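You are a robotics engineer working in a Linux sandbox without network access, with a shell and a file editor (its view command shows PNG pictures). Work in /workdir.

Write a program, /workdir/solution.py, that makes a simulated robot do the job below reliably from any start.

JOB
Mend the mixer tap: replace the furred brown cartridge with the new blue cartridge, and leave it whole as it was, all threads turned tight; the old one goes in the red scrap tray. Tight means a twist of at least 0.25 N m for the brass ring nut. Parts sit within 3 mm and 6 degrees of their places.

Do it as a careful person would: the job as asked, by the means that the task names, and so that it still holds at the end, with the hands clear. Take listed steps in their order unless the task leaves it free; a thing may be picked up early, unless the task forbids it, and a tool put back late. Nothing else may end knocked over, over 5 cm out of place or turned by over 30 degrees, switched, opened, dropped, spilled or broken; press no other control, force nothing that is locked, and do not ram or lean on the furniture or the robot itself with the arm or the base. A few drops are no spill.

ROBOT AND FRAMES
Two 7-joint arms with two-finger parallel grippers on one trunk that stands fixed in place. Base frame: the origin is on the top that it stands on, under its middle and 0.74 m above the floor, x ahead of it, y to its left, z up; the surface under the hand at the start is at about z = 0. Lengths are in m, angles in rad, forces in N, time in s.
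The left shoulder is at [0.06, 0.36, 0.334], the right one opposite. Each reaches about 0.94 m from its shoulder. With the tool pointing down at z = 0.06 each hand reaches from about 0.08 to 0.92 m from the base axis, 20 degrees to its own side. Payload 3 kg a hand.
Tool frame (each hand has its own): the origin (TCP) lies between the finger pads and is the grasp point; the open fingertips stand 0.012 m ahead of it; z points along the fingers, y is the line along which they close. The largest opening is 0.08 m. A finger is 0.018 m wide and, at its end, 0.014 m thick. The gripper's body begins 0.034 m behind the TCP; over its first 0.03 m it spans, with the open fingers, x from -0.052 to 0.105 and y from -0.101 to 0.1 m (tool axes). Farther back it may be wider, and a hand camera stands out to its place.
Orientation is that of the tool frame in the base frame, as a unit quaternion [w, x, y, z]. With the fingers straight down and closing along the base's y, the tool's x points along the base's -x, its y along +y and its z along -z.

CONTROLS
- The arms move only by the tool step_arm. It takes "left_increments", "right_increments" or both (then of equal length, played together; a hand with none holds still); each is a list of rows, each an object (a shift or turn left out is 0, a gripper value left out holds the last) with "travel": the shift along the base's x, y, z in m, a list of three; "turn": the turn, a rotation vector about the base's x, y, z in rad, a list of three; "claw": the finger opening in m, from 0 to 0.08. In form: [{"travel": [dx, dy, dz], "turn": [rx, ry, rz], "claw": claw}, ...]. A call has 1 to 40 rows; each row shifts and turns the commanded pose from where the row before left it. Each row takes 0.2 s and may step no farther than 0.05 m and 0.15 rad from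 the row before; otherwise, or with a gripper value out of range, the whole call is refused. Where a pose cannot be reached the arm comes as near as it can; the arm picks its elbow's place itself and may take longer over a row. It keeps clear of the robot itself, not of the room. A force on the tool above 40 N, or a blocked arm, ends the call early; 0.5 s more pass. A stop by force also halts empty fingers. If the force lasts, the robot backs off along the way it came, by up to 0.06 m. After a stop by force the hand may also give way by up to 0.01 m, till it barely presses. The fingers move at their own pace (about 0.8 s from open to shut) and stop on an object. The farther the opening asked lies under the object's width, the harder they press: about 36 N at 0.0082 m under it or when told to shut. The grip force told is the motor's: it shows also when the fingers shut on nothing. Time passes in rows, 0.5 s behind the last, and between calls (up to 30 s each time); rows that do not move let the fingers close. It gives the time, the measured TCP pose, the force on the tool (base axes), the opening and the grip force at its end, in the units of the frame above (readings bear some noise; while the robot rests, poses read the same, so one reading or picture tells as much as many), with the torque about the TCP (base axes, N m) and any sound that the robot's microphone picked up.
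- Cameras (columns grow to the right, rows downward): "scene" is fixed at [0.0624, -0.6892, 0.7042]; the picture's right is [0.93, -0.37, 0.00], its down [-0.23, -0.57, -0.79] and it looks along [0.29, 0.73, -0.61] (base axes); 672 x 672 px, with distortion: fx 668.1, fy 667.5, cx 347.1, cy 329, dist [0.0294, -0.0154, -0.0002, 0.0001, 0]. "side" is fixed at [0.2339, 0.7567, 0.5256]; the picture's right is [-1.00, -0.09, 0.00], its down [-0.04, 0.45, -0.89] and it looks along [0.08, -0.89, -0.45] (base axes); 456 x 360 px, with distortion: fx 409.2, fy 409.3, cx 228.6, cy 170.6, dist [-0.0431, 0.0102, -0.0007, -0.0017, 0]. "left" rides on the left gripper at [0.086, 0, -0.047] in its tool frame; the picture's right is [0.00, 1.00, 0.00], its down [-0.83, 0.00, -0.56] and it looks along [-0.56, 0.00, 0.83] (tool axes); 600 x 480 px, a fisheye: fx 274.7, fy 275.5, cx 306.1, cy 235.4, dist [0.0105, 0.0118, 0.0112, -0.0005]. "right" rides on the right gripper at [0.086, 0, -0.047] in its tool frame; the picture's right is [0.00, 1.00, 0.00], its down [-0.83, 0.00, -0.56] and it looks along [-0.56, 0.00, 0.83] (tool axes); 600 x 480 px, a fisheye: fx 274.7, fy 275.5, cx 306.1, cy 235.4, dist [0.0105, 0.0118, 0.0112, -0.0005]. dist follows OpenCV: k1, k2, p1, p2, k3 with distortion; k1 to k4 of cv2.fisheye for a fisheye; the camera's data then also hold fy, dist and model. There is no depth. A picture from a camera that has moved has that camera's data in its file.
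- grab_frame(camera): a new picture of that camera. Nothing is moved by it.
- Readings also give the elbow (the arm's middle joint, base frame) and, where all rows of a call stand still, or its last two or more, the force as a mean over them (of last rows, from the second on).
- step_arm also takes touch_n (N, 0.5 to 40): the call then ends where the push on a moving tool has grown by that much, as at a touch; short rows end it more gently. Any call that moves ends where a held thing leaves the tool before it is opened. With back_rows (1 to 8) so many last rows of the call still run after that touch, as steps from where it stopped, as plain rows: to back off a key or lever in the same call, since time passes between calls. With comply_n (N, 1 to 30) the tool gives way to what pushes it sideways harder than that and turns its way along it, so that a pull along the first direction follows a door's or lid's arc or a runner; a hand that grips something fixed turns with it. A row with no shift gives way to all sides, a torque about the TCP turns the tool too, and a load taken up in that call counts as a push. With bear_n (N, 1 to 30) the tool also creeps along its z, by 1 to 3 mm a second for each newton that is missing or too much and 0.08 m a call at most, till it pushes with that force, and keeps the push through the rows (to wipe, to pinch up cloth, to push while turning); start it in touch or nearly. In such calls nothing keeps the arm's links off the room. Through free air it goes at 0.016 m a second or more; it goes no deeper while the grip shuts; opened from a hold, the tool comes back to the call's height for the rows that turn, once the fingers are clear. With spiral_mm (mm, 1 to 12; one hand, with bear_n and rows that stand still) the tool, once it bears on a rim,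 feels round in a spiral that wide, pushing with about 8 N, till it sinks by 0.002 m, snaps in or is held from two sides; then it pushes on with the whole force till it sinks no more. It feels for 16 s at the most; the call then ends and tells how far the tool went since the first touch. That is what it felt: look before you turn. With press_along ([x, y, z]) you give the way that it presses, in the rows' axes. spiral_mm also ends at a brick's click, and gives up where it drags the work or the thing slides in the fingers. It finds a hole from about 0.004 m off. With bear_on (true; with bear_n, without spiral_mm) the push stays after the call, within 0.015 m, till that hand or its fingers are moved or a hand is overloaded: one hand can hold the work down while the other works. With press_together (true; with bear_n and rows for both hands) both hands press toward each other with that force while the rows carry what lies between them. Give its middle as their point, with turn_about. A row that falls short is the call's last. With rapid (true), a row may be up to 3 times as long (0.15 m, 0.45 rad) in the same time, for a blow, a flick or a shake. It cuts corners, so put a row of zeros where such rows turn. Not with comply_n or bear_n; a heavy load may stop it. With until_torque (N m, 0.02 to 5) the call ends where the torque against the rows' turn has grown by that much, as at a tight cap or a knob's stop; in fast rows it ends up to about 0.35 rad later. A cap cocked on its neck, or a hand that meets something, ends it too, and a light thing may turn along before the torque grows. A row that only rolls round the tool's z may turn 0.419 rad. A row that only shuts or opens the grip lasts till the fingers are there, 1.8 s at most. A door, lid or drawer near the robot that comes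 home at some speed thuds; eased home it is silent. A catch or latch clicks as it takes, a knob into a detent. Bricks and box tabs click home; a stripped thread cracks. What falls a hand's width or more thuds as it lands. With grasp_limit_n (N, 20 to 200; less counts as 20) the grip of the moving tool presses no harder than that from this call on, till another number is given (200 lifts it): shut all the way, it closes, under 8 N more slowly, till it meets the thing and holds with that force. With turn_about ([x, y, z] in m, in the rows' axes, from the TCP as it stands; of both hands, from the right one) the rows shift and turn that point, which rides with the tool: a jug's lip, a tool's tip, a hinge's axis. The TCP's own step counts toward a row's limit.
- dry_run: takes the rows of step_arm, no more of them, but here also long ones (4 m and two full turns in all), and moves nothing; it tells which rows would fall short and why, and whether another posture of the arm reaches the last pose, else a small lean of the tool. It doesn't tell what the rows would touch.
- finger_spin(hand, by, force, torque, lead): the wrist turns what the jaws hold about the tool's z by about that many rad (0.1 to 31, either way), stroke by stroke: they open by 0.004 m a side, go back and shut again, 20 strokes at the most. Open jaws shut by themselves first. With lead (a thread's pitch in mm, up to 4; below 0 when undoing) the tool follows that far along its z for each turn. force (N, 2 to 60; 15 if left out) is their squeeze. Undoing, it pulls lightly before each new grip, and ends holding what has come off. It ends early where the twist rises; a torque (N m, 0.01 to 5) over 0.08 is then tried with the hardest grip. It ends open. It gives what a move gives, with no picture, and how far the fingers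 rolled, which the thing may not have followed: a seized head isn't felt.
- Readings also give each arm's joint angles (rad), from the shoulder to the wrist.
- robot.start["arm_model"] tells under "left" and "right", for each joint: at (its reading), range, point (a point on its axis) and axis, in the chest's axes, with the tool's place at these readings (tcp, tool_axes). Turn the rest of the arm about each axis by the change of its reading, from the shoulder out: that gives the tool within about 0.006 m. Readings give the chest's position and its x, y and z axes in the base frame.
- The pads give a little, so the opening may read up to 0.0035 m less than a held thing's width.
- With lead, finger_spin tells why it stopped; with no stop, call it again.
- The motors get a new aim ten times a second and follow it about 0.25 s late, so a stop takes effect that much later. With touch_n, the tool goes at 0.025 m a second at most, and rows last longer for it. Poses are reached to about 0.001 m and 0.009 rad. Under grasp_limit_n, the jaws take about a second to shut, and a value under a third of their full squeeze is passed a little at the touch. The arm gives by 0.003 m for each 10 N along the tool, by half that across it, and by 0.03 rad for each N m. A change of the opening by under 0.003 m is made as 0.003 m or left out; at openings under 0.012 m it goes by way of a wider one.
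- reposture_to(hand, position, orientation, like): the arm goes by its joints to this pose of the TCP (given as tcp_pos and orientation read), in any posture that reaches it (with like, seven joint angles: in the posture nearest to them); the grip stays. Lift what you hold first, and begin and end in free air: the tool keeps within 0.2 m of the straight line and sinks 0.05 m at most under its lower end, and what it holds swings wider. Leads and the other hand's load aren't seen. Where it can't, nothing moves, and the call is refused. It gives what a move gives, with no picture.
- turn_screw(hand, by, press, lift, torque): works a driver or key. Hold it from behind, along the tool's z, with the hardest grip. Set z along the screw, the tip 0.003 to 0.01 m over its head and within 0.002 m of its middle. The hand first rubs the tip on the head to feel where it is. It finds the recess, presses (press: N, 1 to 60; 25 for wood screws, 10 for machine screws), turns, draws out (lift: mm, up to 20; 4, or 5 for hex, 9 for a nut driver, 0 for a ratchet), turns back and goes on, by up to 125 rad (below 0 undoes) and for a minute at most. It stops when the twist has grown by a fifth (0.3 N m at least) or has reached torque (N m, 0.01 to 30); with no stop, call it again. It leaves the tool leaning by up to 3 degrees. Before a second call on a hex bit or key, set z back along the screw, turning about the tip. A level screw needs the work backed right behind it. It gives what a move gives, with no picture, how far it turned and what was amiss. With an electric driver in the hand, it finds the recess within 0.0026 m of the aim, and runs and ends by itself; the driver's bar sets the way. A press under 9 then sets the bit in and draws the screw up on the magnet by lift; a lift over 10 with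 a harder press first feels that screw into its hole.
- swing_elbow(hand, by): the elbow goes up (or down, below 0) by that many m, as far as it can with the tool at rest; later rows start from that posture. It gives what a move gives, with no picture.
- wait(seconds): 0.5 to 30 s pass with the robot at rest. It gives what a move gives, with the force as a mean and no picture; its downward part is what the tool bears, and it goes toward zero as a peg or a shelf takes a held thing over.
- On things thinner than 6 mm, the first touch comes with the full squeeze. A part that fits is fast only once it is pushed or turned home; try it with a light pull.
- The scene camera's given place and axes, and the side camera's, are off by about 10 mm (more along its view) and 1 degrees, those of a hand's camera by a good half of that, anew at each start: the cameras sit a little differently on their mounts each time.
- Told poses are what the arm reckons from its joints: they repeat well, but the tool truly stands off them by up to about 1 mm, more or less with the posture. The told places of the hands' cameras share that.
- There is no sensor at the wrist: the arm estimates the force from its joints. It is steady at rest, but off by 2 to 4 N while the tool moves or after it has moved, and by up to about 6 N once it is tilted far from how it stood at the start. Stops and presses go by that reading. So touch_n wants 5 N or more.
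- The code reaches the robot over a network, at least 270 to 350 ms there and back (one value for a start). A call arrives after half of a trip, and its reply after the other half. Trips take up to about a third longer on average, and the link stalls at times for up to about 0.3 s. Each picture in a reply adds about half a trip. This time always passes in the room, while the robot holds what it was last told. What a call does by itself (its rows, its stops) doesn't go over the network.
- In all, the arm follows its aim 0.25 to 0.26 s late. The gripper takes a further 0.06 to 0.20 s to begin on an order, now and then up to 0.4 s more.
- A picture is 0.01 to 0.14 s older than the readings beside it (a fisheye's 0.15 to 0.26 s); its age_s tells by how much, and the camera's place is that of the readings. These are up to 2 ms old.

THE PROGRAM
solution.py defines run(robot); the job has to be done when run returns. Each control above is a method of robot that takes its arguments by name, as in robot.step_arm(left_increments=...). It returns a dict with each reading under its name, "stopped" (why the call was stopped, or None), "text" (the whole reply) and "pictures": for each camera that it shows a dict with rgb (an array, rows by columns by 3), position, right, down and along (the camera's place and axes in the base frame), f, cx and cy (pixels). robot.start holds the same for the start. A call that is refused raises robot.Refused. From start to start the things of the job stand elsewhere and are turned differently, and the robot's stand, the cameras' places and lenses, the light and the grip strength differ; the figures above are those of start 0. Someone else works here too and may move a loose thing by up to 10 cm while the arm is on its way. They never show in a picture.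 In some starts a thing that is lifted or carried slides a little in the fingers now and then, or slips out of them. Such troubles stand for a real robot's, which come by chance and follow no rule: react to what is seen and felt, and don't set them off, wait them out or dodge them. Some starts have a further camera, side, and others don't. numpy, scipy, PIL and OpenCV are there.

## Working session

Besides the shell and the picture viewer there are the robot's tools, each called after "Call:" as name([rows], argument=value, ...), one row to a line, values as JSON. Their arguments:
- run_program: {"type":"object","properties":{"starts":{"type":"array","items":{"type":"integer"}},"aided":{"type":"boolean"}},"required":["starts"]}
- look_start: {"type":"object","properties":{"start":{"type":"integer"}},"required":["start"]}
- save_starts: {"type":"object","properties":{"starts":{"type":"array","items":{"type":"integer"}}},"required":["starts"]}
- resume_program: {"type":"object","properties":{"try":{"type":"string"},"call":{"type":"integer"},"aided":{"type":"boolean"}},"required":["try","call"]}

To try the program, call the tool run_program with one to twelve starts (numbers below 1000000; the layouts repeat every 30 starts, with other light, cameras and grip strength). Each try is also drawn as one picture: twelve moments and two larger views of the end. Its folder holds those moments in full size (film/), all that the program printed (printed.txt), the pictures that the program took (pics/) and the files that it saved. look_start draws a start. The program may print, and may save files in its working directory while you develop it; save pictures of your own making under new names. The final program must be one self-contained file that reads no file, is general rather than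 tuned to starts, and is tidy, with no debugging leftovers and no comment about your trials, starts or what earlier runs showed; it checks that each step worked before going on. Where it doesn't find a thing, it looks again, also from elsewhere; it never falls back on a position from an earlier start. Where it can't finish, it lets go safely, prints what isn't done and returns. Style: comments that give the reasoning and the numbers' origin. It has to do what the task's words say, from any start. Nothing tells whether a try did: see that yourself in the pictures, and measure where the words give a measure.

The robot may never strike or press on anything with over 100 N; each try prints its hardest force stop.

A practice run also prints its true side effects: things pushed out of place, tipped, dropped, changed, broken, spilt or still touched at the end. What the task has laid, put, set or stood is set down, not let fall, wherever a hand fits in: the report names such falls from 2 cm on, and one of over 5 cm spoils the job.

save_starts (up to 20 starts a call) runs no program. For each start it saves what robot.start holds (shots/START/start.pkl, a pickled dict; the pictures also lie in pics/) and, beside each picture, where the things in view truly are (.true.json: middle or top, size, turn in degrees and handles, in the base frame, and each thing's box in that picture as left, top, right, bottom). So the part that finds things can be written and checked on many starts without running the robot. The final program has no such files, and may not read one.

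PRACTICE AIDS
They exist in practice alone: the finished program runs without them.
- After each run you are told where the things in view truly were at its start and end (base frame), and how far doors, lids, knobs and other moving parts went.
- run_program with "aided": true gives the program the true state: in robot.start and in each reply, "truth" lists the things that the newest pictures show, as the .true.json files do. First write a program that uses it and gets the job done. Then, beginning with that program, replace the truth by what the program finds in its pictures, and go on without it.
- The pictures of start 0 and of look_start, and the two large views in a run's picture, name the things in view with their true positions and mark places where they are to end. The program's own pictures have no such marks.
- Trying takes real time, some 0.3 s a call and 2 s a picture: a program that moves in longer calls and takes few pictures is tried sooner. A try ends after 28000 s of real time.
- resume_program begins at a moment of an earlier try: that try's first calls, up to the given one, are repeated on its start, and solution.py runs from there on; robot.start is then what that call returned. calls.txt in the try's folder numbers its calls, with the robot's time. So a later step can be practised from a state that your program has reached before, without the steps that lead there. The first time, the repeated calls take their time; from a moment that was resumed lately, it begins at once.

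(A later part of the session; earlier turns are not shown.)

```bash
cd /workdir/dev; cat src/p7_scout.py
```

```text
# --------------------------------------------------------------------------------------------
# Getting about, and keeping track of where things are
# --------------------------------------------------------------------------------------------

CRUISE = 0.25    # at this TCP height a held cartridge's foot passes 15 mm over the fitted lever
STANDOFF = 0.05  # from where the last look before a grip is taken
RIM = 0.028      # the height that clears a tray
ASIDE = {'left': (0.24, 0.88, 0.42), 'right': (0.38, -0.58, 0.42)}  # where an idle hand waits
SEEN = 0.19      # a part's edges agree by 0.25 to 0.5 where it is, and by under 0.15 elsewhere


def finger_points(opening):
    """Points (tool frame) on the fingers, which thicken toward their roots."""
    return np.vstack([grid(np.array([-0.009, 0.009]), side * (opening / 2 + np.array([0, thick])), z).reshape(-1, 3)
                      for side in (-1, 1) for thick, z in ((0.014, 0.012), (0.018, -0.005), (0.03, -0.02))])


# The rest of the hand in the tool frame, as measured by touch: the thin palm, a block through
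# its middle, the camera, and the wrist with its knob.
WRIST = [(70, -270), (90, -210), (70, -175), (55, -140), (55, -105)]
PALM = Shape(boxes=[(-20, 20, 101, -95, -34), (-52, 60, 25, -100, -52), (60, 105, 22, -87, -43)], rings=WRIST, step=14,
             lines=[[(0, -100, -34), (0, 100, -34)]] + [[(47, -78, z), (78, -47, z)] for z in (-110, -150)])
HAND = np.vstack(PALM.fixed)[:, :3]
APPROACH = np.vstack([HAND, HAND - STANDOFF * UP])  # the room that it takes up as it comes and goes


def meets(points, things, margin):
    """How many of the things, each a shape and its pose, come within the margin of these points."""
    return sum(shape.contains(carry(inverse(pose), points), margin).any() for shape, pose in things)


class Scout:
    """The right arm reaches the tap and both trays. The left only fetches what has rolled away from it."""

    def __init__(self, robot):
        self.right, self.left = Arm(robot, 'right'), Arm(robot, 'left')
        self.arm = self.left  # the one at work
        self.tap = self.pattern = self.table = self.tray = None
        self.lying = {}   # the last known pose of each loose part
        self.load = None  # the part last gripped
        self.held = None  # its pose in the tool frame, while it is in the fingers
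        self.misses = []  # tool poses at which a grip has failed

    def screens(self):
        """What may hide a part from the camera."""
        return [(BODY, self.tap), (SLAB, self.tap), (TRUNK, frame())]

    def fixtures(self, but=None):
        return self.screens() + [(part.shape, self.seat(part)) for part in PARTS if part not in self.lying and part is not but]

    def loose_parts(self, but=None):
        return [(part.shape, pose) for part, pose in self.lying.items() if part is not but]

    def route(self, goal):
        """Up, off the wall, across and down to the goal. Near the leaflet the way goes higher."""
        ends, height, limit = (self.arm.aim, goal), CRUISE, np.inf
        if self.table is not None:
            line = np.linspace(*(pose[:3, 3] * (1, 1, 0) + 0.2 * UP for pose in ends), 20)
            height += 0.09 * (self.table.gap(line) < 0.1)
            limit = self.table.wall - 0.13  # the palm needs 0.115 m to turn round
        start, end = (shifted(pose, UP * max(height - pose[2, 3], 0)) for pose in ends)
        detour = [shifted(pose, (limit - pose[0, 3], 0, 0)) for pose in (start, end) if pose[0, 3] > limit]
        return [start, *detour, end, goal]

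    def travel(self, goal, opening=None):
        up, *onward = self.route(goal)
        self.arm.move(up)
        self.arm.move(*onward, opening=opening)

    def change_hands(self):
        """Takes the working hand out of the other's way. A camera's mount is corrected before its first use."""
        aside = np.array(ASIDE[self.arm.side])
        self.travel(tool_at(aside, self.arm.middle_yaw(aside)))
        self.arm = self.right if self.arm is self.left else self.left
        if self.tap is not None and not self.arm.mount.any():
            self.circle_slab(self.tap)

    def passes(self, part, start, end, margin, floor):
        """Whether the hand with the part keeps that margin from all things on this way, and above the floor."""
        body = np.vstack([HAND, finger_points(self.arm.holding), carry(self.held, part.points)])
        things = self.fixtures(but=part) + self.loose_parts(but=part)
        return all(points[:, 2].min() > floor and self.table.gap(points) > margin and not meets(points, things, margin)
                   for points in (carry(pose, body) for pose in self.arm.way(start, end, 0.012, 0.1)))

    def way_out(self, part):
        """The way for a part just gripped: back as the hand came, or aside if the spout is over it."""
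        tool = self.arm.aim
        points = carry(tool @ self.held, part.points)
        if meets(points * (1, 1, 0) + 0.1 * UP, [(BODY, self.tap)], 3 * MM):
            lifted = shifted(tool, max(RIM - points[:, 2].min(), 6 * MM) * UP)
            for far, way in itertools.product((0.02, 0.04, 0.08, 0.12), np.arange(0, 360, 20) * DEG):
                end = shifted(lifted, far * toward(way))
                if (self.arm.reaches(end) and self.passes(part, lifted, end, 0, 0)
                        and self.passes(part, end, shifted(end, 0.15 * UP), 3 * MM, 0)):
                    return lifted, end
        return [tool @ frame(-STANDOFF * UP)]

    def carry_low(self, part, goal):
        """Takes the held part to the goal no higher than need be, so that it can't fall far if it slips."""
        for height in np.arange(max(self.arm.aim[2, 3], goal[2, 3]), CRUISE, 5 * MM):
            start, end = (shifted(pose, (height - pose[2, 3]) * UP) for pose in (self.arm.aim, goal))
            # 12 mm allow for a slide in the fingers; 5 cm clears the trays, and a dome that has been moved.
            if self.passes(part, start, end, 0.012, 0.05):
                if not self.arm.can_go(start, end, goal):
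                    break
                log('low', round(height, 3))
                self.arm.move(start)
                return self.arm.move(end, goal)
        self.travel(goal)

    def is_safe(self, tool):
        """Whether the hand gets there without meeting the wall, the leaflet or the tap."""
        if self.table is None:
            return True
        swept = carry(tool, APPROACH)
        return (swept[:, 2].min() > 2 * MM and self.table.gap(swept) > 5 * MM
                and (self.on_tap(tool) or not meets(swept, self.fixtures(), 4 * MM)))

    def first_possible(self, tools):
        """The first of these tool poses that the arm can safely get to, or None."""
        refused = []
        for tool in filter(self.is_safe, filter(self.arm.reaches, tools)):
            if not any(np.allclose(tool, other, atol=0.2) and apart(tool[:3, 3], other[:3, 3]) < 0.025 for other in refused):
                if self.arm.can_go(*self.route(tool @ frame(-STANDOFF * UP)), tool):
                    return tool
                refused.append(tool)
                if len(refused) > 40:  # then it is the arm's present place that is in the way
                    break
        return None

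    def crowding(self, tool, opening, but=None):
        """How badly the hand would stand in the way of things there; 0 if it is clear of all."""
        hand, fingers = carry(tool, HAND), carry(tool, finger_points(opening))
        points = np.vstack([hand, fingers])
        things = self.loose_parts(but) + (self.screens() if self.on_tap(tool) else self.fixtures())
        count = meets(points, things, 8 * MM)
        count += count and 2 * meets(points, things, 1 * MM)
        # The trays' rims are 25 mm high and run just inside where the bare wood ends.
        count += 2 * ((fingers[:, 2] < RIM) & (abs(self.table.free(fingers) + 0.004) < 0.012)).any()
        floor = np.where(self.table.free(hand) > 0.01, 0.004, RIM)
        return count + 50 * max(0.025 - self.table.gap(points), 0) + 300 * max((floor - hand[:, 2]).max(), 0)

    def is_clear(self, tool):
        return self.table is None or self.crowding(tool, 0.08) == 0

    def look_from(self, place, yaw=np.pi, rather=()):
        """A picture from that place with the camera toward yaw, or from as near as the arm gets.

        rather: tool poses to be tried before all that.
        """
        changes = sorted(((shift, turn) for shift in level_spread(240, 20) for turn in np.arange(-90, 91, 30) * DEG),
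                         key=lambda change: np.linalg.norm(change[0]) + 0.06 * abs(change[1]))
        tools = itertools.chain(rather, (tool_at(place + shift, yaw + turn) for shift, turn in changes))
        tool = self.first_possible(filter(self.is_clear, tools))
        if tool is None:
            raise Trouble('there is no place to look from')
        self.travel(tool, 0.08 if self.held is None else None)
        return self.arm.look()

    def look_over(self, spot):
        """A picture from above the spot, or else from beside it, with the camera turned to it."""
        place = np.array([spot[0], spot[1], CRUISE])
        ways = sorted(np.arange(0, 360, 30) * DEG, key=lambda way: abs(way - np.pi))
        return self.look_from(place, rather=(tool_at(place + aside * toward(way), way)
                                             for aside in (0, 0.05, 0.1, 0.15) for way in ways))

    def look_round(self, spot):
        """Up to four close pictures of the spot, from all sides and about 35 degrees off the vertical."""
        views = []
        for way in self.arm.middle_yaw(spot) + np.array([-135, -45, 45, 135]) * DEG:
            tools = (tool_at(spot + aside * toward(way) - CAMERA[0, 3] * toward(way + turn) + height * UP, way + turn)
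                     for aside, height in ((0.125, 0.10), (0.09, 0.08), (0.125, 0.15), (0.07, 0.11), (0.125, 0.23))
                     for turn in np.array([0, -20, 20, -40, 40]) * DEG)
            tool = self.first_possible(filter(self.is_clear, tools))
            if tool is not None:
                self.travel(tool, 0.08)
                views.append(self.arm.look())
        return views or [self.look_over(spot)]

    # ---- the first look round ----

    def survey(self):
        """Finds the tap and the red tray and maps the table. Returns the pictures from over the tap."""
        if self.arm is self.left:
            self.change_hands()
        views = [self.look_from(np.array([0.36, -0.27, 0.40]))]
        for x, y in ((0.30, 0.05), (0.24, -0.05), (0.38, 0.12), (0.30, 0.0)):
            views.append(self.look_from(np.array([x, y, 0.40])))
            if self.measure_tap(spot_tap(views[-1]), views):
                break
        else:
            raise Trouble('the tap was not found')
        self.tray = self.table.red_tray(views[0])
        return views[1:]

    def circle_slab(self, tap):
        """Corrects the camera's mount by six views from round the slab. Returns them, or None if that fails."""
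        middle = carry(tap, np.array([0.04, 0, 0]))
        places = [middle + 0.055 * toward(k * 144 * DEG) + UP * (0.25, 0.31)[k % 2] for k in range(6)]
        close = [self.look_from(place, self.arm.middle_yaw(place) + (46 * k - 115) * DEG) for k, place in enumerate(places)]
        if calibrate(close, tap) < 0.6 * MM:
            log('mount', self.arm.side, self.arm.mount * 1000)
            return close
        self.arm.mount[:] = 0
        return None

    def measure_tap(self, guesses, views):
        """Close views fix the tap's pose and its pattern, and join the views from which the table is mapped."""
        close = self.circle_slab(guesses[0]) if guesses else None
        if close is None:
            return False
        fits = [fit_slab(close, fit_slab(close, guess, 8)[0], 3) for guess in guesses]
        tap, slab = max(fits, key=lambda fit: fit[1] + rate(close, DOME.shape, fit[0] @ frame(DOME.seat * UP)))
        log('tap', tap[:2, 3], heading(tap[:3, 0]) / DEG, slab, self.arm.mount * 1000)
        if slab < 0.15:
            return False
        views += close
        self.tap, self.pattern = tap, np.median([speckle_map(view, tap) for view in close], 0)
        self.table = Table(views, tap)
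        return True

    # ---- the tap and the tray ----

    def seat(self, part):
        return self.tap @ upright(0, 0, part.seat, part.key or 0.0)

    def on_tap(self, pose):
        return apart(pose[:3, 3], self.tap[:3, 3]) < 0.04 and pose[2, 3] > 0.1

    def see_tap(self, view):
        """Updates the tap's pose from this view, or else from farther up. Returns whether all is as it was."""
        tap = tracked = track_tap(view, self.tap, self.pattern)
        for x, y in ((0, 0), (-0.06, 0.06), (0.06, -0.06)):
            if tap is None:
                view = self.look_from(self.tap[:3, 3] + (x, y, 0.38))
                poses = (track_tap(view, guess, self.pattern) for guess in [self.tap] + spot_tap(view))
                tap = next((pose for pose in poses if pose is not None), None)
        if tap is None:
            raise Trouble('the tap is out of sight')
        change, self.tap = inverse(self.tap) @ tap, tap
        return tracked is not None and np.linalg.norm(change[:3, 3]) < 3 * MM and abs(heading(change[:3, 0])) < 0.05

    def see_tray(self):
        """Finds the red tray anew, looking first where it was. Returns the picture."""
        spots = [] if self.tray is None else [self.tray, self.tray + (0.05, 0.05, 0)]
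        for x, y, _ in spots + self.sweep(self.tap[:3, 3]):
            view = self.look_from(np.array([x, y, 0.32]))
            tray = self.table.red_tray(view)
            if tray is not None:
                self.tray = tray
                return view
        raise Trouble('the red tray was not found')

    # ---- loose parts ----

    def sweep(self, near):
        """Spots that cover the table top as far as the arm reaches, the nearest first."""
        spots = grid(np.arange(0.07, 0.7, 0.18), np.arange(-0.63, 0.5, 0.18), 0).reshape(-1, 3)
        return sorted((spot for spot in spots[self.table.room(spots) > -0.04] if apart(spot, self.arm.shoulder) < 0.8),
                      key=lambda spot: apart(spot, near))

    def see_part(self, part, view, drag=8):
        """Updates a loose part's pose from this view. Returns whether it still is about where it was."""
        pose, agreement = find_near(view, part, self.lying[part], self.screens(), drag)
        log('see', part.name, round(agreement, 2), pose=pose, part=part)
        if agreement > SEEN:
            self.lying[part] = pose
        return agreement > SEEN

    def see_held(self, part, view):
        held, agreement = find_held(view, part, self.held)
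        log('held', part.name, round(agreement, 2), pose=view.tool @ held, part=part)
        if agreement > SEEN / 2:  # the fingers hide some of it, and there is no doubt that it is there
            self.held = held

    def open_ground(self, part):
        """A test of points: whether the part could lie there, in the arm's reach."""
        others = [carry(pose, other.middle) for other, pose in self.lying.items() if other is not part] + [self.tap[:3, 3]]
        return lambda points: ((self.table.room(points) > 0) & (np.hypot(*(points - self.arm.shoulder)[:, :2].T) < 0.85)
                               & np.all([np.hypot(*(points - other)[:, :2].T) > 0.03 for other in others], 0))

    def best_trial(self, part, views, trials, level=False):
        """Pose and agreement of the trial that suits the views best. level: the trials' height and lean are sure."""
        trials, behind = list(trials), self.screens()
        guesses = [guess if level else at_best_distance(views, view, part, guess, behind) for view in views
                   for guess in best_guesses(view, part, trials, behind, 8 // len(views) + 2 * (not level))]
        rise = 2 * MM * (len(views) > 1)  # as onto a tray's floor; one view can't tell that
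        freedom = (3 * MM, 3 * MM, rise, 0.03, 0.03, 0.05) if level else (3 * MM,) * 3 + (0.08,) * 3
        return best_fit(views, part, [guess for guess in guesses if right_colour(views, part, guess, self.table.grey)],
                        freedom, behind=behind)

    def candidates(self, part, views, around, reach):
        """For each way that the part can rest, its best pose within reach and the agreement; best first."""
        fits = [self.best_trial(part, views, resting_trials(part, [rest], around, reach, self.tap, self.open_ground(part)), True)
                for rest in part.rests]
        log('candidates', part.name, [(round(float(fit[1]), 2), fit[0] is not None and carry(fit[0], part.middle).round(3).tolist()) for fit in fits])
        return sorted(fits, key=lambda fit: -fit[1])

    def examine(self, part, spot):
        """Looks at the spot from all sides. If the part is there, notes its pose and returns True."""
        views = self.look_round(spot)
        if spot[2] > 0.1:
            pose, agreement = self.best_trial(part, views, seated_trials(part, self.tap))
            odd_trials = tumbled_trials(part, self.tap)
        else:
            pose, agreement = self.candidates(part, views, spot, 0)[0]
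            odd_trials = resting_trials(part, part.leans, spot, 0, self.tap, self.open_ground(part))
        if agreement < 1.5 * SEEN:
            odd = self.best_trial(part, views, odd_trials)
            log('odd', round(agreement, 2), round(odd[1], 2), pose=odd[0], part=part)
            if odd[1] > 1.2 * agreement:  # among so many trials, some fit a little by chance
                pose, agreement = odd
        log('examine', part.name, len(views), round(agreement, 2), pose=pose, part=part)
        if agreement < SEEN * (1.4, 1.1, 0.9, 0.9)[len(views) - 1]:  # a chance fit doesn't hold up in three views
            return False
        self.lying[part] = self.with_lug(views, pose) if part is NEW and pose[2, 2] > 0.7 else pose
        return True

    def with_lug(self, views, pose):
        """The square stem tells the cartridge's turn only to a quarter; the lug tells the rest."""
        quarters = [pose @ upright(0, 0, 0, k * np.pi / 2) for k in range(4)]
        if self.on_tap(pose) and pose[2, 3] < NEW.seat + 0.012:  # that deep, the lug is in its slot
            return max(quarters, key=lambda quarter: quarter[:3, 0] @ self.seat(NEW)[:3, 0])
        # If no view shows it, it is on a side that none faced; the look in the hand checks that guess.
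        quarters.sort(key=lambda quarter: quarter[0, 0])
        scores = [lug_shows(views, quarter) for quarter in quarters]
        pose = quarters[np.argmax([SEEN if score is None else score for score in scores])]
        log('lug', [c and round(float(c), 2) for c in scores], pose=pose, part=NEW)
        return pose

    def found_round(self, part, spot):
        """Looks over the spot and examines whatever may be the part. Returns whether it was."""
        tried = []
        for pose, agreement in self.candidates(part, [self.look_over(spot)], spot, 0.12):
            if agreement > 0.7 * SEEN and all(apart(carry(pose, part.middle), other) > 0.02 for other in tried):
                tried.append(carry(pose, part.middle))
                if self.examine(part, tried[-1]):
                    return True
        return False

    def search(self, part, near):
        """Finds a part whose place is in doubt: on the tap, round where it last was, then anywhere."""
        if near[2] > 0.1 and apart(near, self.tap[:3, 3]) < 0.2:  # the hand goes on for a while after a slip
            self.see_tap(self.look_over(self.tap[:3, 3]))
            if self.examine(part, carry(self.seat(part), part.middle)):
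                return
        for _ in range(2):
            for spot in [near] + self.sweep(near):
                with contextlib.suppress(Trouble):  # a look that can't be had is left out
                    if self.found_round(part, spot):
                        return
            self.change_hands()
        raise Lost(f'the {part.name} was not found')
```

```bash
cd /workdir/dev; cat src/p3_view.py src/p4_survey.py
```

```text
# --------------------------------------------------------------------------------------------
# Pictures of a hand's camera
# --------------------------------------------------------------------------------------------

# The camera's nominal pose in the tool frame, as the robot's description gives it.
CAMERA = np.array([[0, -0.8265, -0.5630, 0.0858],
                   [1, 0, 0, 0],
                   [0, -0.5630, 0.8265, -0.0473],
                   [0, 0, 0, 1]])
# Brightness and two colour differences; colour counts double, as shadows hardly change it.
OPPONENT = np.array([[0.58, 0.58, 0.58], [1.41, 0, -1.41], [-0.82, 1.63, -0.82]], np.float32)


def blur(image, sigma):
    return cv2.GaussianBlur(image, (0, 0), sigma)


def sample(image, pixels):
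    """The image's values at an array of (column, row); zero outside it."""
    pixels = pixels.astype(np.float32)
    flat = pixels.reshape(-1, pixels.shape[-2], 2)
    values = cv2.remap(image, flat[..., 0], flat[..., 1], cv2.INTER_LINEAR)
    return values.reshape(pixels.shape[:-1] + image.shape[2:])


def tints(rgb):
    """Red over green and green over blue, as logarithms: they don't depend on the brightness."""
    logs = np.log(rgb + 4)
    return logs[..., :2] - logs[..., 1:]


class View:
    """One picture with its camera's pose. mount is the arm's own, shared correction of CAMERA."""

    def __init__(self, picture, tcp, opening, mount):
        self.rgb = picture['rgb'].astype(np.float32)
        self.focal = np.array([picture['f'], picture['fy']])
        self.centre = np.array([picture['cx'], picture['cy']])
        self.dist = np.array(picture['dist'], float)
        self.mount = mount
        axes = np.column_stack([picture['right'], picture['down'], picture['along']])
        self.tool = frame(tcp, Rotation.from_matrix(axes @ CAMERA[:3, :3].T).as_rotvec())
        self.clear = self.clear_of_hand(opening)
        # Contrast relative to the brightness around, so that edges in shadow count alike.
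        self.contrast = blur(self.rgb, 0.7) @ OPPONENT.T / (blur(self.rgb.mean(2), 10) + 25)[..., None]
        self.ridges = self.edge_field()
        self.tints = tints(blur(self.rgb, 1))

    def camera(self, mount=None):
        mount = self.mount if mount is None else mount
        return self.tool @ CAMERA @ frame(mount[:3], mount[3:])

    def eye(self):
        return self.camera()[:3, 3]

    def bend(self, angle):
        square, k = angle * angle, self.dist
        return 1 + square * (k[0] + square * (k[1] + square * (k[2] + square * k[3])))

    def pixels(self, points):
        seen = carry(inverse(self.camera()), points)
        off_axis = np.hypot(seen[..., 0], seen[..., 1]) + 1e-12
        angle = np.minimum(np.arctan2(off_axis, seen[..., 2]), 1.6)
        return seen[..., :2] * (angle * self.bend(angle) / off_axis)[..., None] * self.focal + self.centre

    def rays(self, pixels):
        """Unit rays in the camera's frame."""
        flat = (pixels - self.centre) / self.focal
        bent = np.hypot(flat[..., 0], flat[..., 1])[..., None] + 1e-12
        angle = bent
        for _ in range(10):
            angle = bent / self.bend(angle)
        return np.concatenate([np.sin(angle) * flat / bent, np.cos(angle)], -1)

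    def meet(self, rays, z, mount=None):
        """Where camera rays meet the level plane at height z."""
        camera = self.camera(mount)
        rays = rays @ camera[:3, :3].T
        return camera[:3, 3] + rays * (z - camera[2, 3]) / rays[..., 2:]

    def clear_of_hand(self, opening):
        """1 where the picture shows the room: inside the lens's circle, off the palm and fingers."""
        rows, columns = self.rgb.shape[:2]
        rays = self.rays(grid(np.arange(columns * 1.0), np.arange(rows * 1.0), 0)[..., :2])
        in_tool = rays @ CAMERA[:3, :3].T
        # The lens shows 63 degrees round its axis; the palm begins 73 degrees from the fingers' way.
        clear = (rays[..., 2] > np.cos(63 * DEG)) & (-in_tool[..., 0] < np.tan(73 * DEG) * in_tool[..., 2])
        clear = clear.astype(np.float32)
        for side in (-1, 1):
            for y0, y1, z0, z1 in ((2, 18, -12, 15), (8, 26, -22, 0), (14, 34, -34, -14)):  # tip to root
                corners = np.array([(x, side * (opening / 2 / MM + y), z)
                                    for x in (-12, 12) for y in (y0, y1) for z in (z0, z1)]) * MM
                outline = cv2.convexHull(self.pixels(carry(self.tool, corners)).astype(np.int32))
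                cv2.fillConvexPoly(clear, outline, 0)
        return clear

    def edge_field(self):
        """Per pixel (cos, sin) of twice the edge normal's angle, as long as the edge is distinct."""
        dx = cv2.Sobel(self.contrast, -1, 1, 0, scale=0.125)
        dy = cv2.Sobel(self.contrast, -1, 0, 1, scale=0.125)
        field = np.dstack([(dx * dx - dy * dy).sum(2), (2 * dx * dy).sum(2)])
        field /= ((dx * dx + dy * dy).sum(2) + 0.04 ** 2)[..., None]
        # Taking off the wider mean removes the wood's grain and soft shadows, and keeps thin edges.
        return (blur(field, 0.8) - 0.7 * blur(field, 5)) * self.clear[..., None]

    def outline(self, shape, pose, behind=()):
        """The shape's visible edges: points in the base frame, their pixels and pixel normals.

        behind lists (shape, pose) of things that may stand in the way.
        """
        eye = self.eye()
        points, ways = shape.edges(carry(inverse(pose), eye))
        points, ways = carry(pose, points), ways @ pose[:3, :3].T
        for other, where in behind:
            back = inverse(where)
            shown = ~other.hides(carry(back, points), carry(back, eye))
            points, ways = points[shown], ways[shown]
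        pixels = self.pixels(points)
        tangents = self.pixels(points + 0.1 * MM * ways) - pixels
        normals = tangents[:, ::-1] * (1, -1) / (np.linalg.norm(tangents, axis=1, keepdims=True) + 1e-12)
        return points, pixels, normals

    def agreement(self, pixels, normals):
        """How well the picture's edges run as the normals say, point by point (1 at best)."""
        twice = np.stack([normals[:, 0] ** 2 - normals[:, 1] ** 2, 2 * normals[:, 0] * normals[:, 1]], -1)
        return (sample(self.ridges, pixels) * twice).sum(-1)


def weakest(agreement, normals, expected):
    """The mean agreement of the edges that run the way that agrees least.

    So a tray's or the leaflet's straight edge can't pass for a part. expected is the sum of
    n n' over the normals that should show; three more in each way keep a few points from deciding.
    """
    sizes, ways = np.linalg.eigh(expected + 3 * np.eye(2))
    x, y = (normals @ ways / np.sqrt(sizes)).T
    return (agreement @ (x * x + y * y) - np.hypot(agreement @ (x * x - y * y), agreement @ (2 * x * y))) / 2


def refine(views, shape, pose, freedom, axes=None, reach=5.0, behind=(), channels=None):
    """Moves a pose till the shape's edges lie on those of the pictures.

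    freedom: how far it may be off, as three shifts and three turns in the axes given (the base's
    if none), about its own origin. reach: how far to look for edges, in pixels.
    Returns the pose and the agreement of its edges.
    """
    axes = np.eye(3) if axes is None else axes
    freedom = np.array(freedom, float)
    moved = np.zeros(6)
    for width in (reach, reach / 2, 1.5, 1.5):
        offsets = np.arange(-2 * width, 2 * width + 0.1, 0.5)
        slopes, strengths = [], []
        for view in views:
            points, pixels, normals = view.outline(shape, pose, behind)
            shown = sample(view.clear, pixels) > 0.99 if len(points) else []
            if not np.any(shown):
                continue
            points, pixels, normals = points[shown], pixels[shown], normals[shown]
            motions = list(axes.T) + [np.cross(axis, points - pose[:3, 3]) for axis in axes.T]
            slopes.append(np.column_stack([((view.pixels(points + 1e-5 * motion) - pixels) * normals).sum(1)
                                           for motion in motions]) * freedom / 1e-5)
            across = pixels[:, None] + offsets[:, None] * normals[:, None]
            image = view.contrast if channels is None else channels(view)
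            # The step across the edge, averaged along it: texture cancels, a true edge doesn't.
            step = sum(sign * sample(image, across + (0.5 * sign * normals + k * normals[:, ::-1] * (1, -1))[:, None])
                       for sign in (-1, 1) for k in (-2, -1, 0, 1, 2)) / 5
            step = (step.reshape(len(points), len(offsets), -1) ** 2).sum(2)
            strengths.append((step / (step.max(1, keepdims=True) + 0.03 ** 2)) ** 2)
        if not slopes:
            return pose, 0.0
        slopes, strengths = np.vstack(slopes), np.vstack(strengths)
        change = np.zeros(6)
        for spread in np.geomspace(width, max(width / 2, 0.9), 8):
            pull = strengths * np.exp(-0.5 * ((offsets - (slopes @ change)[:, None]) / spread) ** 2)
            total = pull.sum(1) + 1e-9
            trust = total / (total + 1.0) / spread ** 2
            change = np.linalg.solve((slopes.T * trust) @ slopes + np.eye(6),
                                     (slopes.T * trust) @ (pull @ offsets / total) - moved)
        moved += change
        change *= freedom
        place = pose[:3, 3] + axes @ change[:3]
        pose = frame(turn=axes @ change[3:]) @ pose
        pose[:3, 3] = place
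    return pose, rate(views, shape, pose, behind)


def rate(views, shape, pose, behind=()):
    """The agreement of the shape's edges at this pose; hidden ones count as half a miss."""
    total = 0.0
    for view in views:
        _, pixels, normals = view.outline(shape, pose, behind)
        if len(pixels):
            every = view.outline(shape, pose)[2]
            expected = ((normals.T * sample(view.clear, pixels)) @ normals + every.T @ every) / 2
            total += weakest(view.agreement(pixels, normals), normals, expected)
    return total / len(views)


def scan(view, shape, pose, shifts, behind=()):
    """The agreement with the picture for the pose moved by each of these small shifts."""
    points, pixels, normals = view.outline(shape, pose, behind)
    if len(points) < 30:
        return np.zeros(len(shifts))
    slopes = np.stack([view.pixels(points + MM * axis) - pixels for axis in np.eye(3)]) / MM
    moved = pixels + (shifts @ slopes.reshape(3, -1)).reshape(len(shifts), -1, 2)
    return weakest(view.agreement(moved, normals), normals, normals.T @ normals + 5 * np.eye(2))


# --------------------------------------------------------------------------------------------
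# The tap, known by its granite slab; the slab also serves to correct the camera's mount
# --------------------------------------------------------------------------------------------

SPECKLE_CELL = 0.5 * MM
SPECKLE_PLANE = grid(np.arange(-0.10, 0.185, SPECKLE_CELL), np.arange(-0.115, 0.115, SPECKLE_CELL), SLAB_TOP)


def spot_tap(view):
    """Poses that the tap may have, to about 1 cm: its slab is a speckled, grey rectangle."""
    cell = 3 * MM
    plane = grid(np.arange(-0.05, 0.75, cell), np.arange(-0.5, 0.5, cell), SLAB_TOP)
    pixels = view.pixels(plane)
    # Speckles change in every direction at once; wood grain and print change mainly in one.
    speckle = np.sqrt(np.maximum(cv2.cornerMinEigenVal(view.contrast[..., 0], 3, ksize=3), 0))
    speckle = blur(sample(speckle * view.clear, pixels), 1.5)
    speckle = np.minimum(speckle / (np.percentile(speckle, 97) + 1e-6), 1)
    brown = sample(view.tints.sum(2), pixels)
    grey, wood = np.median(brown[speckle > 0.99]), np.percentile(brown[sample(view.clear, pixels) > 0], 75)
    stone = speckle * np.clip(2 - 3 * (brown - grey) / max(wood - grey, 0.2), 0, 1)
    x0, x1, half = SLAB.boxes[0, :3]
    window = grid(np.arange(-50, 51) * cell, np.arange(-50, 51) * cell, 0)
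    found = []
    for yaw in np.arange(0, 180, 3) * DEG:
        beyond = (abs(carry(upright(0, 0, 0, -yaw), window)[..., :2]) - ((x1 - x0) / 2, half)).max(-1)
        inner, rim = beyond < 0, (beyond >= 0) & (beyond < 0.015)
        match = cv2.filter2D(stone.astype(np.float32), -1, (inner / inner.sum() - rim / rim.sum()).astype(np.float32))
        _, score, _, (column, row) = cv2.minMaxLoc(match)
        found.append((score, upright(*plane[row, column, :2], 0, yaw)))
    peaks = [found[i] for i in range(len(found)) if found[i - 1][0] <= found[i][0] >= found[(i + 1) % len(found)][0]]
    return [middle @ upright(0, 0, 0, flip) @ frame((-(x0 + x1) / 2, 0, 0))
            for score, middle in sorted(peaks, key=lambda peak: -peak[0])[:3] if score > 0.2 for flip in (0, np.pi)]


def fit_slab(views, tap, reach=5.0):
    """Lays the slab's outline on the step from grey stone to brown wood. Returns pose and agreement."""
    stone = carry(tap, grid(np.linspace(-0.04, 0.13, 40), np.array([-0.06, -0.05, 0.05, 0.06]), SLAB_TOP))

    def brownness(view):
        red, _, blue = blur(view.rgb, 0.8).transpose(2, 0, 1)
        cast = np.exp(np.median(tints(sample(view.rgb, view.pixels(stone))).sum(-1)))
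        return 2 * (red - cast * blue) / (blur(view.rgb.mean(2), 10) + 25)

    return refine(views, SLAB, tap, (0.02, 0.02, 0, 0, 0, 0.1), reach=reach, behind=[(WHOLE_TAP, tap)], channels=brownness)


def speckle_map(view, tap):
    """The slab's pattern as seen from straight above, freed of shading."""
    image = sample(view.rgb.mean(2), view.pixels(carry(tap, SPECKLE_PLANE)))
    image = blur(image, 1) - blur(image, 8)
    return image / np.sqrt(blur(image * image, 12) + 4)


def match_speckles(one, other, reach):
    """Pairs of points (tap frame) where two speckle maps show the same, at most reach cells apart."""
    def summit(before, at, after):
        return 0.5 * (before - after) / min(before - 2 * at + after, -1e-9)

    half, pairs = 16, []
    rim = half + reach
    for row in range(86, one.shape[0] - 85, 24):
        for column in range(86, one.shape[1] - 85, 24):
            patch = one[row - half:row + half + 1, column - half:column + half + 1]
            match = cv2.matchTemplate(other[row - rim:row + rim + 1, column - rim:column + rim + 1], patch,
                                      cv2.TM_CCOEFF_NORMED)
            _, best, _, (a, b) = cv2.minMaxLoc(match)
            if best > 0.7 and patch.std() > 0.3 and 0 < min(a, b) and max(a, b) < 2 * reach:
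                shift = (a + summit(*match[b, a - 1:a + 2]) - reach, b + summit(*match[b - 1:b + 2, a]) - reach, 0)
                pairs.append((SPECKLE_PLANE[row, column], SPECKLE_PLANE[row, column] + np.array(shift) * SPECKLE_CELL))
    return np.reshape(pairs, (-1, 2, 3)).swapaxes(0, 1)


def calibrate(views, tap):
    """Corrects the camera's mount, which is told only to about 6 mm and 0.6 degrees.

    The speckles lie in one level plane, so with the right mount they fall on the same spots in
    every view. Returns the median distance that is left between them.
    """
    for reach in (50, 10, 4):  # the first pass has to span the errors of two views
        maps = [speckle_map(view, tap) for view in views]
        pairs = []
        for i, j in zip(*np.triu_indices(len(views), 1)):
            spots = match_speckles(maps[i], maps[j], reach)
            if spots.shape[1] > 5:
                pairs.append([(view, view.rays(view.pixels(carry(tap, points))))
                              for view, points in zip((views[i], views[j]), spots)])
        if len(pairs) < len(views):
            return np.inf

        def gaps(mount):
            return np.concatenate([(a.meet(rays_a, SLAB_TOP, mount) - b.meet(rays_b, SLAB_TOP, mount))[:, :2].ravel()
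                                   for (a, rays_a), (b, rays_b) in pairs]) / MM

        result = least_squares(gaps, views[0].mount, loss='cauchy', f_scale=0.3 if reach < 50 else 1.0, x_scale=0.005)
        views[0].mount[:] = result.x
    return float(np.median(abs(result.fun))) * MM


def track_tap(view, tap, pattern):
    """The tap's pose in this view from its remembered pattern; None unless it is within 2 cm."""
    for reach in (50, 6):
        known, seen = match_speckles(pattern, speckle_map(view, tap), reach)
        if len(known) < 12:
            return None
        result = least_squares(lambda p: (carry(upright(p[0], p[1], 0, p[2]), known) - seen)[:, :2].ravel() / MM,
                               [*np.median(seen - known, 0)[:2], 0.0], loss='cauchy', f_scale=0.5, x_scale=0.01)
        tap = tap @ upright(*result.x[:2], 0, result.x[2])
    return tap if (abs(result.fun.reshape(-1, 2)).max(1) < 0.7).sum() >= 12 else None


# --------------------------------------------------------------------------------------------
# The table top
# --------------------------------------------------------------------------------------------

class Table:
    """A map of the bare wood, and of what stands tall: the leaflet, the wall, all that wasn't seen."""

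    CELL = 5 * MM
    PLANE = grid(np.arange(-0.05, 0.9, CELL), np.arange(-0.85, 0.75, CELL), 0.0)

    def __init__(self, views, tap):
        seen = [sample(view.tints, view.pixels(self.PLANE)) for view in views]
        shown = [sample(view.clear, view.pixels(self.PLANE)) > 0.99 for view in views]
        in_tap = carry(inverse(tap), self.PLANE) + 0.01 * UP
        near = np.hypot(in_tap[..., 0], in_tap[..., 1]) < 0.35
        # The colours of stone and wood in this light; wood is the browner half of all round the tap.
        self.grey = np.median(np.vstack([t[s & SLAB.contains(in_tap)] for t, s in zip(seen, shown)]), 0)
        around = np.vstack([t[s & near] for t, s in zip(seen, shown)])
        self.wood = np.median(around[around.sum(1) > np.median(around.sum(1))], 0)
        # What one view loses behind a thing or in a glare, another shows.
        bare = np.any([self.is_wood(t) & s for t, s in zip(seen, shown)], 0).astype(np.uint8)
        bare = cv2.morphologyEx(bare, cv2.MORPH_OPEN, np.ones((3, 3)))
        bare &= np.isin(*self.patches(bare, 0.02))
        self.free_map = self.distances(bare)
        # The leaflet hides up to half of the wall's foot.
        self.wall = np.percentile((self.PLANE[..., 0] * bare).max(1)[bare.any(1)], 75)
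        self.right_edge = np.median((self.PLANE[..., 1] * bare).min(0)[bare.any(0)])
        tall = ((bare == 0) & ~SLAB.contains(in_tap, 0.02)).astype(np.uint8)
        tall = cv2.morphologyEx(tall, cv2.MORPH_OPEN, np.ones((7, 7)))
        tall = np.isin(*self.patches(tall, 0.045)).astype(np.uint8)  # the trays are smaller than that
        tall[np.hypot(self.PLANE[..., 0] - 0.03, abs(self.PLANE[..., 1]) - 0.36) < 0.09] = 1  # the arms' feet
        self.room_map = self.distances(1 - tall)

    def distances(self, mask):
        """Each cell's distance to the mask's border; below 0 outside the mask."""
        return (cv2.distanceTransform(mask, cv2.DIST_L2, 5) - cv2.distanceTransform(1 - mask, cv2.DIST_L2, 5)) * self.CELL

    def patches(self, mask, area):
        """The mask's labelled patches, and the labels of those with at least that area."""
        _, labels, stats, _ = cv2.connectedComponentsWithStats(mask, connectivity=4)
        return labels, 1 + np.flatnonzero(stats[1:, cv2.CC_STAT_AREA] * self.CELL ** 2 > area)

    def is_wood(self, tint):
        return ((tint.sum(-1) > 0.55 * self.grey.sum() + 0.45 * self.wood.sum())
                & (abs((tint - self.wood) @ (1, -1)) < 0.25))

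    def read(self, layer, points):
        return sample(layer, (np.atleast_2d(points)[..., :2] - self.PLANE[0, 0, :2]) / self.CELL)

    def room(self, points):
        """Distance to the nearest tall thing or edge; below 0 inside one."""
        return self.read(self.room_map, points)

    def free(self, points):
        """Distance to the nearest spot that is not bare wood; below 0 in a tray or on the slab."""
        return self.read(self.free_map, points)

    def gap(self, points):
        """The least distance of these points from the wall and from what else stands tall."""
        # The leaflet is 0.27 m high and leans back by 30 degrees, which leaves room above its foot.
        room = np.maximum(self.room(points), self.room(points - points[:, 2:] * (0.52, 0, 0)))
        counted = (points[:, 2] < 0.28) & (points[:, 1] > self.right_edge + 0.1)  # the hand may overhang that edge
        return min(self.wall - points[:, 0].max(), room[counted].min(initial=1))

    def mark_taken(self, spot):
        self.free_map = np.minimum(self.free_map, np.hypot(*(self.PLANE - spot)[..., :2].T).T).astype(np.float32)

    def red_tray(self, view):
        """The middle of the scrap tray (0.13 m square), or None unless nearly all of it shows."""
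        plane = self.PLANE + 0.02 * UP  # its outline is mostly that of its rim
        pixels = view.pixels(plane)
        red = (sample(view.tints, pixels) - self.wood) @ (1, -1) > 0.45
        red = (red & (sample(view.clear, pixels) > 0.99)).astype(np.uint8)
        labels, large = self.patches(red, 0.006)
        for label in large:
            cells = np.argwhere(labels == label)[:, ::-1].astype(np.float32)
            middle, sides, _ = cv2.minAreaRect(cells)
            if 0.115 < min(sides) * self.CELL and max(sides) * self.CELL < 0.16:
                return self.PLANE[0, 0] + np.array([*middle, 0]) * self.CELL
        return None
```

```bash
cd /workdir/dev; cat src/p5_find.py; cat /tmp/b2.py /tmp/b2.sh /tmp/mk.py; cat t5.py ed.py
```

```text
# --------------------------------------------------------------------------------------------
# Finding the parts
# --------------------------------------------------------------------------------------------

TILE = 0.06  # over this distance a part's outline only shifts in the picture


def spread(*spans):
    """All sums of steps; each span is (a direction, from, to, step), the last three in mm."""
    shifts = np.zeros((1, 3))
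    for way, low, high, step in spans:
        steps = np.arange(low, high + step / 2, step)[:, None] * MM * np.array(way)
        shifts = (shifts[:, None] + steps).reshape(-1, 3)
    return shifts


def level_spread(reach, step):
    return spread(((1, 0, 0), -reach, reach, step), ((0, 1, 0), -reach, reach, step))


def best_guesses(view, part, trials, behind, count):
    """The best few of the trials, each a pose and the shifts to try on it."""
    found = []
    for pose, shifts in trials:
        scores = scan(view, part.shape, pose, shifts, behind)
        found.append((scores.max(), frame(shifts[scores.argmax()]) @ pose))
    return [pose for _, pose in sorted(found, key=lambda guess: -guess[0])[:count]]


def best_fit(views, part, guesses, freedom, axes=None, behind=()):
    """The best of the guesses once each is refined, and its agreement; that is 0 if it has sunk into the table."""
    fits = [refine(views, part.shape, guess, freedom, axes, reach=3, behind=behind) for guess in guesses]
    fits = [(pose, agreement * (part.lowest(pose) > -5 * MM)) for pose, agreement in fits]
    return max(fits, key=lambda fit: fit[1], default=(None, 0.0))


def looks_round(part, pose):
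    return abs(pose[2, 2]) > 0.99 and part.key is None


def all_round(part, rests):
    """These rests in all the turns about the vertical that look different."""
    yaws = np.arange(0, 360, 5 if part is LEVER else 10) * DEG
    return [upright(0, 0, 0, yaw) @ rest for rest in rests for yaw in yaws[:1 if looks_round(part, rest) else None]]


def resting_trials(part, rests, around, reach, tap, allowed):
    """Every way to lie in these rests, on the table or the slab, where allowed(points) holds."""
    shifts = level_spread(TILE / MM / 2, 2)
    tiles = np.arange(-round(reach / TILE), round(reach / TILE) + 1) * TILE
    for tile in grid(around[0] + tiles, around[1] + tiles, 0).reshape(-1, 3):
        on_slab = SLAB.contains(carry(inverse(tap), tile + shifts + 0.01 * UP))
        free = allowed(tile + shifts)
        for height, where in ((0.0, free & ~on_slab), (SLAB_TOP, free & on_slab)):
            for pose in all_round(part, rests) if where.any() else ():
                yield shifted(pose, tile + height * UP - carry(pose, part.middle) * (1, 1, 0)), shifts[where]


def seated_trials(part, tap):
    """Every way to sit on the tap: home, part of the way in, or cocked on its mouth."""
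    shifts = spread(((1, 0, 0), -6, 6, 2), ((0, 1, 0), -6, 6, 2), (UP, 0, (part.mouth - part.seat) / MM + 4, 2))
    leans = [np.zeros(3)] + [12 * DEG * toward(way) for way in np.arange(0, 360, 60) * DEG]
    for yaw in [0.0] if part.key is None else np.arange(0, 360, 6) * DEG:
        for lean in leans:
            yield tap @ frame(part.seat * UP, lean) @ upright(0, 0, 0, yaw), shifts


def tumbled_trials(part, tap):
    """Every way to lie across the tap's mouth (at 0.138 m) or to hang from its stem (0.182 m)."""
    shifts = level_spread(24, 2)
    poses = [] if part is LEVER else all_round(part, part.rests + part.leans)  # the lever can't balance there
    for pose, height in itertools.product(poses, np.arange(0.145, 0.2, 0.01)):
        yield shifted(pose, tap[:3, 3] + height * UP - carry(pose, part.middle)), shifts


def at_best_distance(views, view, part, pose, behind):
    """One view tells the direction to a part; the others tell how far along that line it is."""
    ray = carry(pose, part.middle) - view.eye()
    shifts = spread((ray / np.linalg.norm(ray), -14, 14, 1))
    return shifted(pose, shifts[sum(scan(other, part.shape, pose, shifts, behind) for other in views).argmax()])


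def find_near(view, part, pose, behind, drag=8):
    """Pose and agreement of a part that is thought to rest at this pose, within drag mm."""
    middle = carry(pose, part.middle)
    yaws = (0,) if looks_round(part, pose) else (-8, -4, 0, 4, 8)
    trials = [(turned(pose, yaw * DEG * UP, middle), level_spread(drag, 1)) for yaw in yaws]
    freedom = (3 * MM, 3 * MM, 0, 0, 0, 0.05 * (len(yaws) > 1))  # one view tells height and lean too poorly
    return best_fit([view], part, best_guesses(view, part, trials, behind, 2), freedom, behind=behind)


def find_held(view, part, held):
    """Pose (tool frame) and agreement of a held part. It can slide and turn only between the pads."""
    x, y, z = view.tool[:3, :3].T
    pose, freedom = view.tool @ held, (2 * MM, 1 * MM, 2 * MM, 0.015, 0.04, 0.04)
    trials = [(turned(pose @ upright(0, 0, 0, yaw * DEG), pitch * DEG * y, view.tool[:3, 3]),
               spread((x, -8, 8, 1), (z, -6, 10, 1)))
              for pitch in range(-18, 19, 3) for yaw in ((0,) if part.key is None else (-12, -6, 0, 6, 12))]
    same = best_fit([view], part, [pose], freedom, view.tool[:3, :3])
    slid = best_fit([view], part, best_guesses(view, part, trials, (), 4), freedom, view.tool[:3, :3])
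    pose, agreement = slid if slid[1] > 1.08 * same[1] else same  # a slide has to be plain to see
    return inverse(view.tool) @ pose, agreement


def blueness(view, points, grey):
    """Blue over red as a logarithm, against the grey stone's: about 1 on the new cartridge."""
    pixels = view.pixels(points)
    return (grey.sum() - sample(view.tints.sum(2), pixels)) * sample(view.clear, pixels)


def right_colour(views, part, pose, grey):
    """The two cartridges differ only in colour: the blue one reads 0.3 and more, the brown -0.2."""
    blue = max(np.percentile(blueness(view, carry(pose, 0.7 * part.points), grey), 70) for view in views)
    return (blue > 0.2) == (part is NEW) or part not in (OLD, NEW)


def lug_shows(views, pose):
    """The agreement of the lug's edges: about 0.4 if it is there, 0 if not, None if no view faces it."""
    facing = [view for view in views if abs(heading(carry(inverse(pose), view.eye()))) < 50 * DEG]
    return max((view.agreement(*view.outline(LUG, pose @ upright(0, 0, 0, yaw))[1:]).mean()
                for view in facing for yaw in np.arange(-6, 7, 2) * DEG), default=None)


def blue_spots(view, grey):
    """Middles of the deep blue patches, largest first, if they were at the cartridge's height."""
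    plane = grid(np.arange(0.05, 0.8, 2 * MM), np.arange(-0.7, 0.6, 2 * MM), 0.03)
    blue = (blueness(view, plane, grey) > 0.6).astype(np.uint8)
    _, _, stats, middles = cv2.connectedComponentsWithStats(cv2.dilate(blue, np.ones((5, 5))))
    areas = stats[:, cv2.CC_STAT_AREA] * (2 * MM) ** 2
    return [plane[0, 0] + 2 * MM * np.array([*middles[i], 0]) for i in np.argsort(-areas) if 7e-4 < areas[i] < 6e-3]


"""offline benchmark with drags"""
exec(open('/tmp/b1.py').read().split("if __name__")[0])
def solve(j,part,depth=0):
    note=''
    for turns in range(4):
        j.arm=j.right; g=j.best_grasp(part)
        if g is not None: return note+'r'*g.rough+'g', j.crowding(g.tool,g.opening,part)
        if j.drag_out(part): note+='D'; continue
        j.arm=j.left; g=j.best_grasp(part)
        if g is not None: return note+'L'+'r'*g.rough+'g', j.crowding(g.tool,g.opening,part)
        if j.drag_out(part): note+='d'; continue
        break
    return note+'X',99
def stub(j):
    j.travel=lambda *a,**k: None
    for a in (j.left,j.right):
        def move(*g,a=a,**k): a.aim=g[-1]; a.place=g[-1][:3,3]
        def feel(shift,a=a,**k): a.place=a.place+shift*(1,1,0); return True
        a.move=move; a.feel=feel; a.play=lambda *r,**k: None
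if __name__=='__main__':
    res=[]; t0=time.time()
    for run in RUNS[int(sys.argv[1])::2]:
        j=fake(run); stub(j); rng=np.random.default_rng(int(run[-2:]))
        for part,pose in samples(j,run,rng,12):
            order=[LEVER,DOME,NUT,OLD]
            j.lying={p:upright(0.5,-0.5,0,0) for p in order[:order.index(part)]+[NEW]}; j.lying[part]=pose
            t1=time.time(); w,c=solve(j,part)
            res.append((run,part.name,carry(pose,part.middle).round(3),round(np.arccos(np.clip(pose[2,2],-1,1))/DEG),c,w,carry(inverse(j.tap),carry(pose,part.middle)).round(3),pose,time.time()-t1))
    pickle.dump(res,open('/tmp/b1_%s.pkl'%sys.argv[1],'wb')); print('time',time.time()-t0,max(r[-1] for r in res))
python /tmp/b2.py 0 & python /tmp/b2.py 1; wait
python - <<EOF2
import pickle,numpy as np
R=sum((pickle.load(open('/tmp/b1_%d.pkl'%k,'rb')) for k in (0,1)),[])
for n in ('lever','dome','ring nut','old cartridge'):
    c=np.array([r[4] for r in R if r[1]==n]); print(n,len(c),'none',(c==99).sum(),'crowd>=3',((c>=3)&(c<99)).sum(),'clear',(c<3).sum())
import collections; print(collections.Counter(r[5] for r in R))
if '$1':
  for r in R:
    if r[4]>=float('$1' or 0): print(r[0][-3:],*r[1:4],round(r[4],1),r[5],r[6][:2])
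EOF2
exec(open('/tmp/ex.py').read())
sys.path.insert(0,'/tmp')
src=open('/tmp/map1.py').read().split("if __name__")[0].split('from h import *')[1]; exec(src)
def log(*a,**k): pass
def fake(run):
    vs,tap=survey(run); j=Job.__new__(Job); j.tap=tap; j.table=Table(vs,tap); j.lying={}; j.misses=[]; j.held=None; j.load=None; j.tray=None
    for side,o in (('right',-1),('left',1)):
        a=Arm.__new__(Arm); a.side=side; a.outward=o; a.shoulder=np.array([0.06,0.36*o,0.334]); a.can_go=lambda *g: True; a.aim=tool_at((0.3,0,0.3),np.pi); setattr(j,side,a)
    j.arm=j.right
    return j
def run(robot):
    arm = Arm(robot, 'right')
    def lever():
        t = {t['name']: t for t in robot.grab_frame(camera='right')['truth']}.get('chrome lever'); print('lever', t and (t['centre'], t['yaw'], t['tilt'])); return t
    arm.move(tool_at((0.38, -0.15, 0.25), np.pi), opening=0.0)
    t = lever()
    d = toward(t['yaw'] * DEG); hub = np.array(t['centre']) - 0.036 * d; hub[2] = 0.027
    yaw = 210 * DEG
    tool = tool_at(hub + 0.012 * UP, yaw)
    arm.move(shifted(tool, 0.2 * UP), shifted(tool, 0.015 * UP))
    print(arm.feel(-0.025 * UP, push=6), arm.place, arm.force)
    for k in range(4):
        arm.play([{'travel': (d * 0.004).tolist()}] * 5, bear_n=6, press_along=[0, 0, -1])
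        print(arm.place, arm.force, arm.reply['stopped']); lever()
    arm.move(shifted(arm.pose, 0.05 * UP)); lever()
def sub(f, a, b, n=1):
    f = __import__('glob').glob('/workdir/dev/src/' + f + '*')[0]
    s = open(f).read(); assert s.count(a) >= 1, (f, a)
    assert n == 0 or s.count(a) == 1, ('many', f, a)
    open(f, 'w').write(s.replace(a, b))
```

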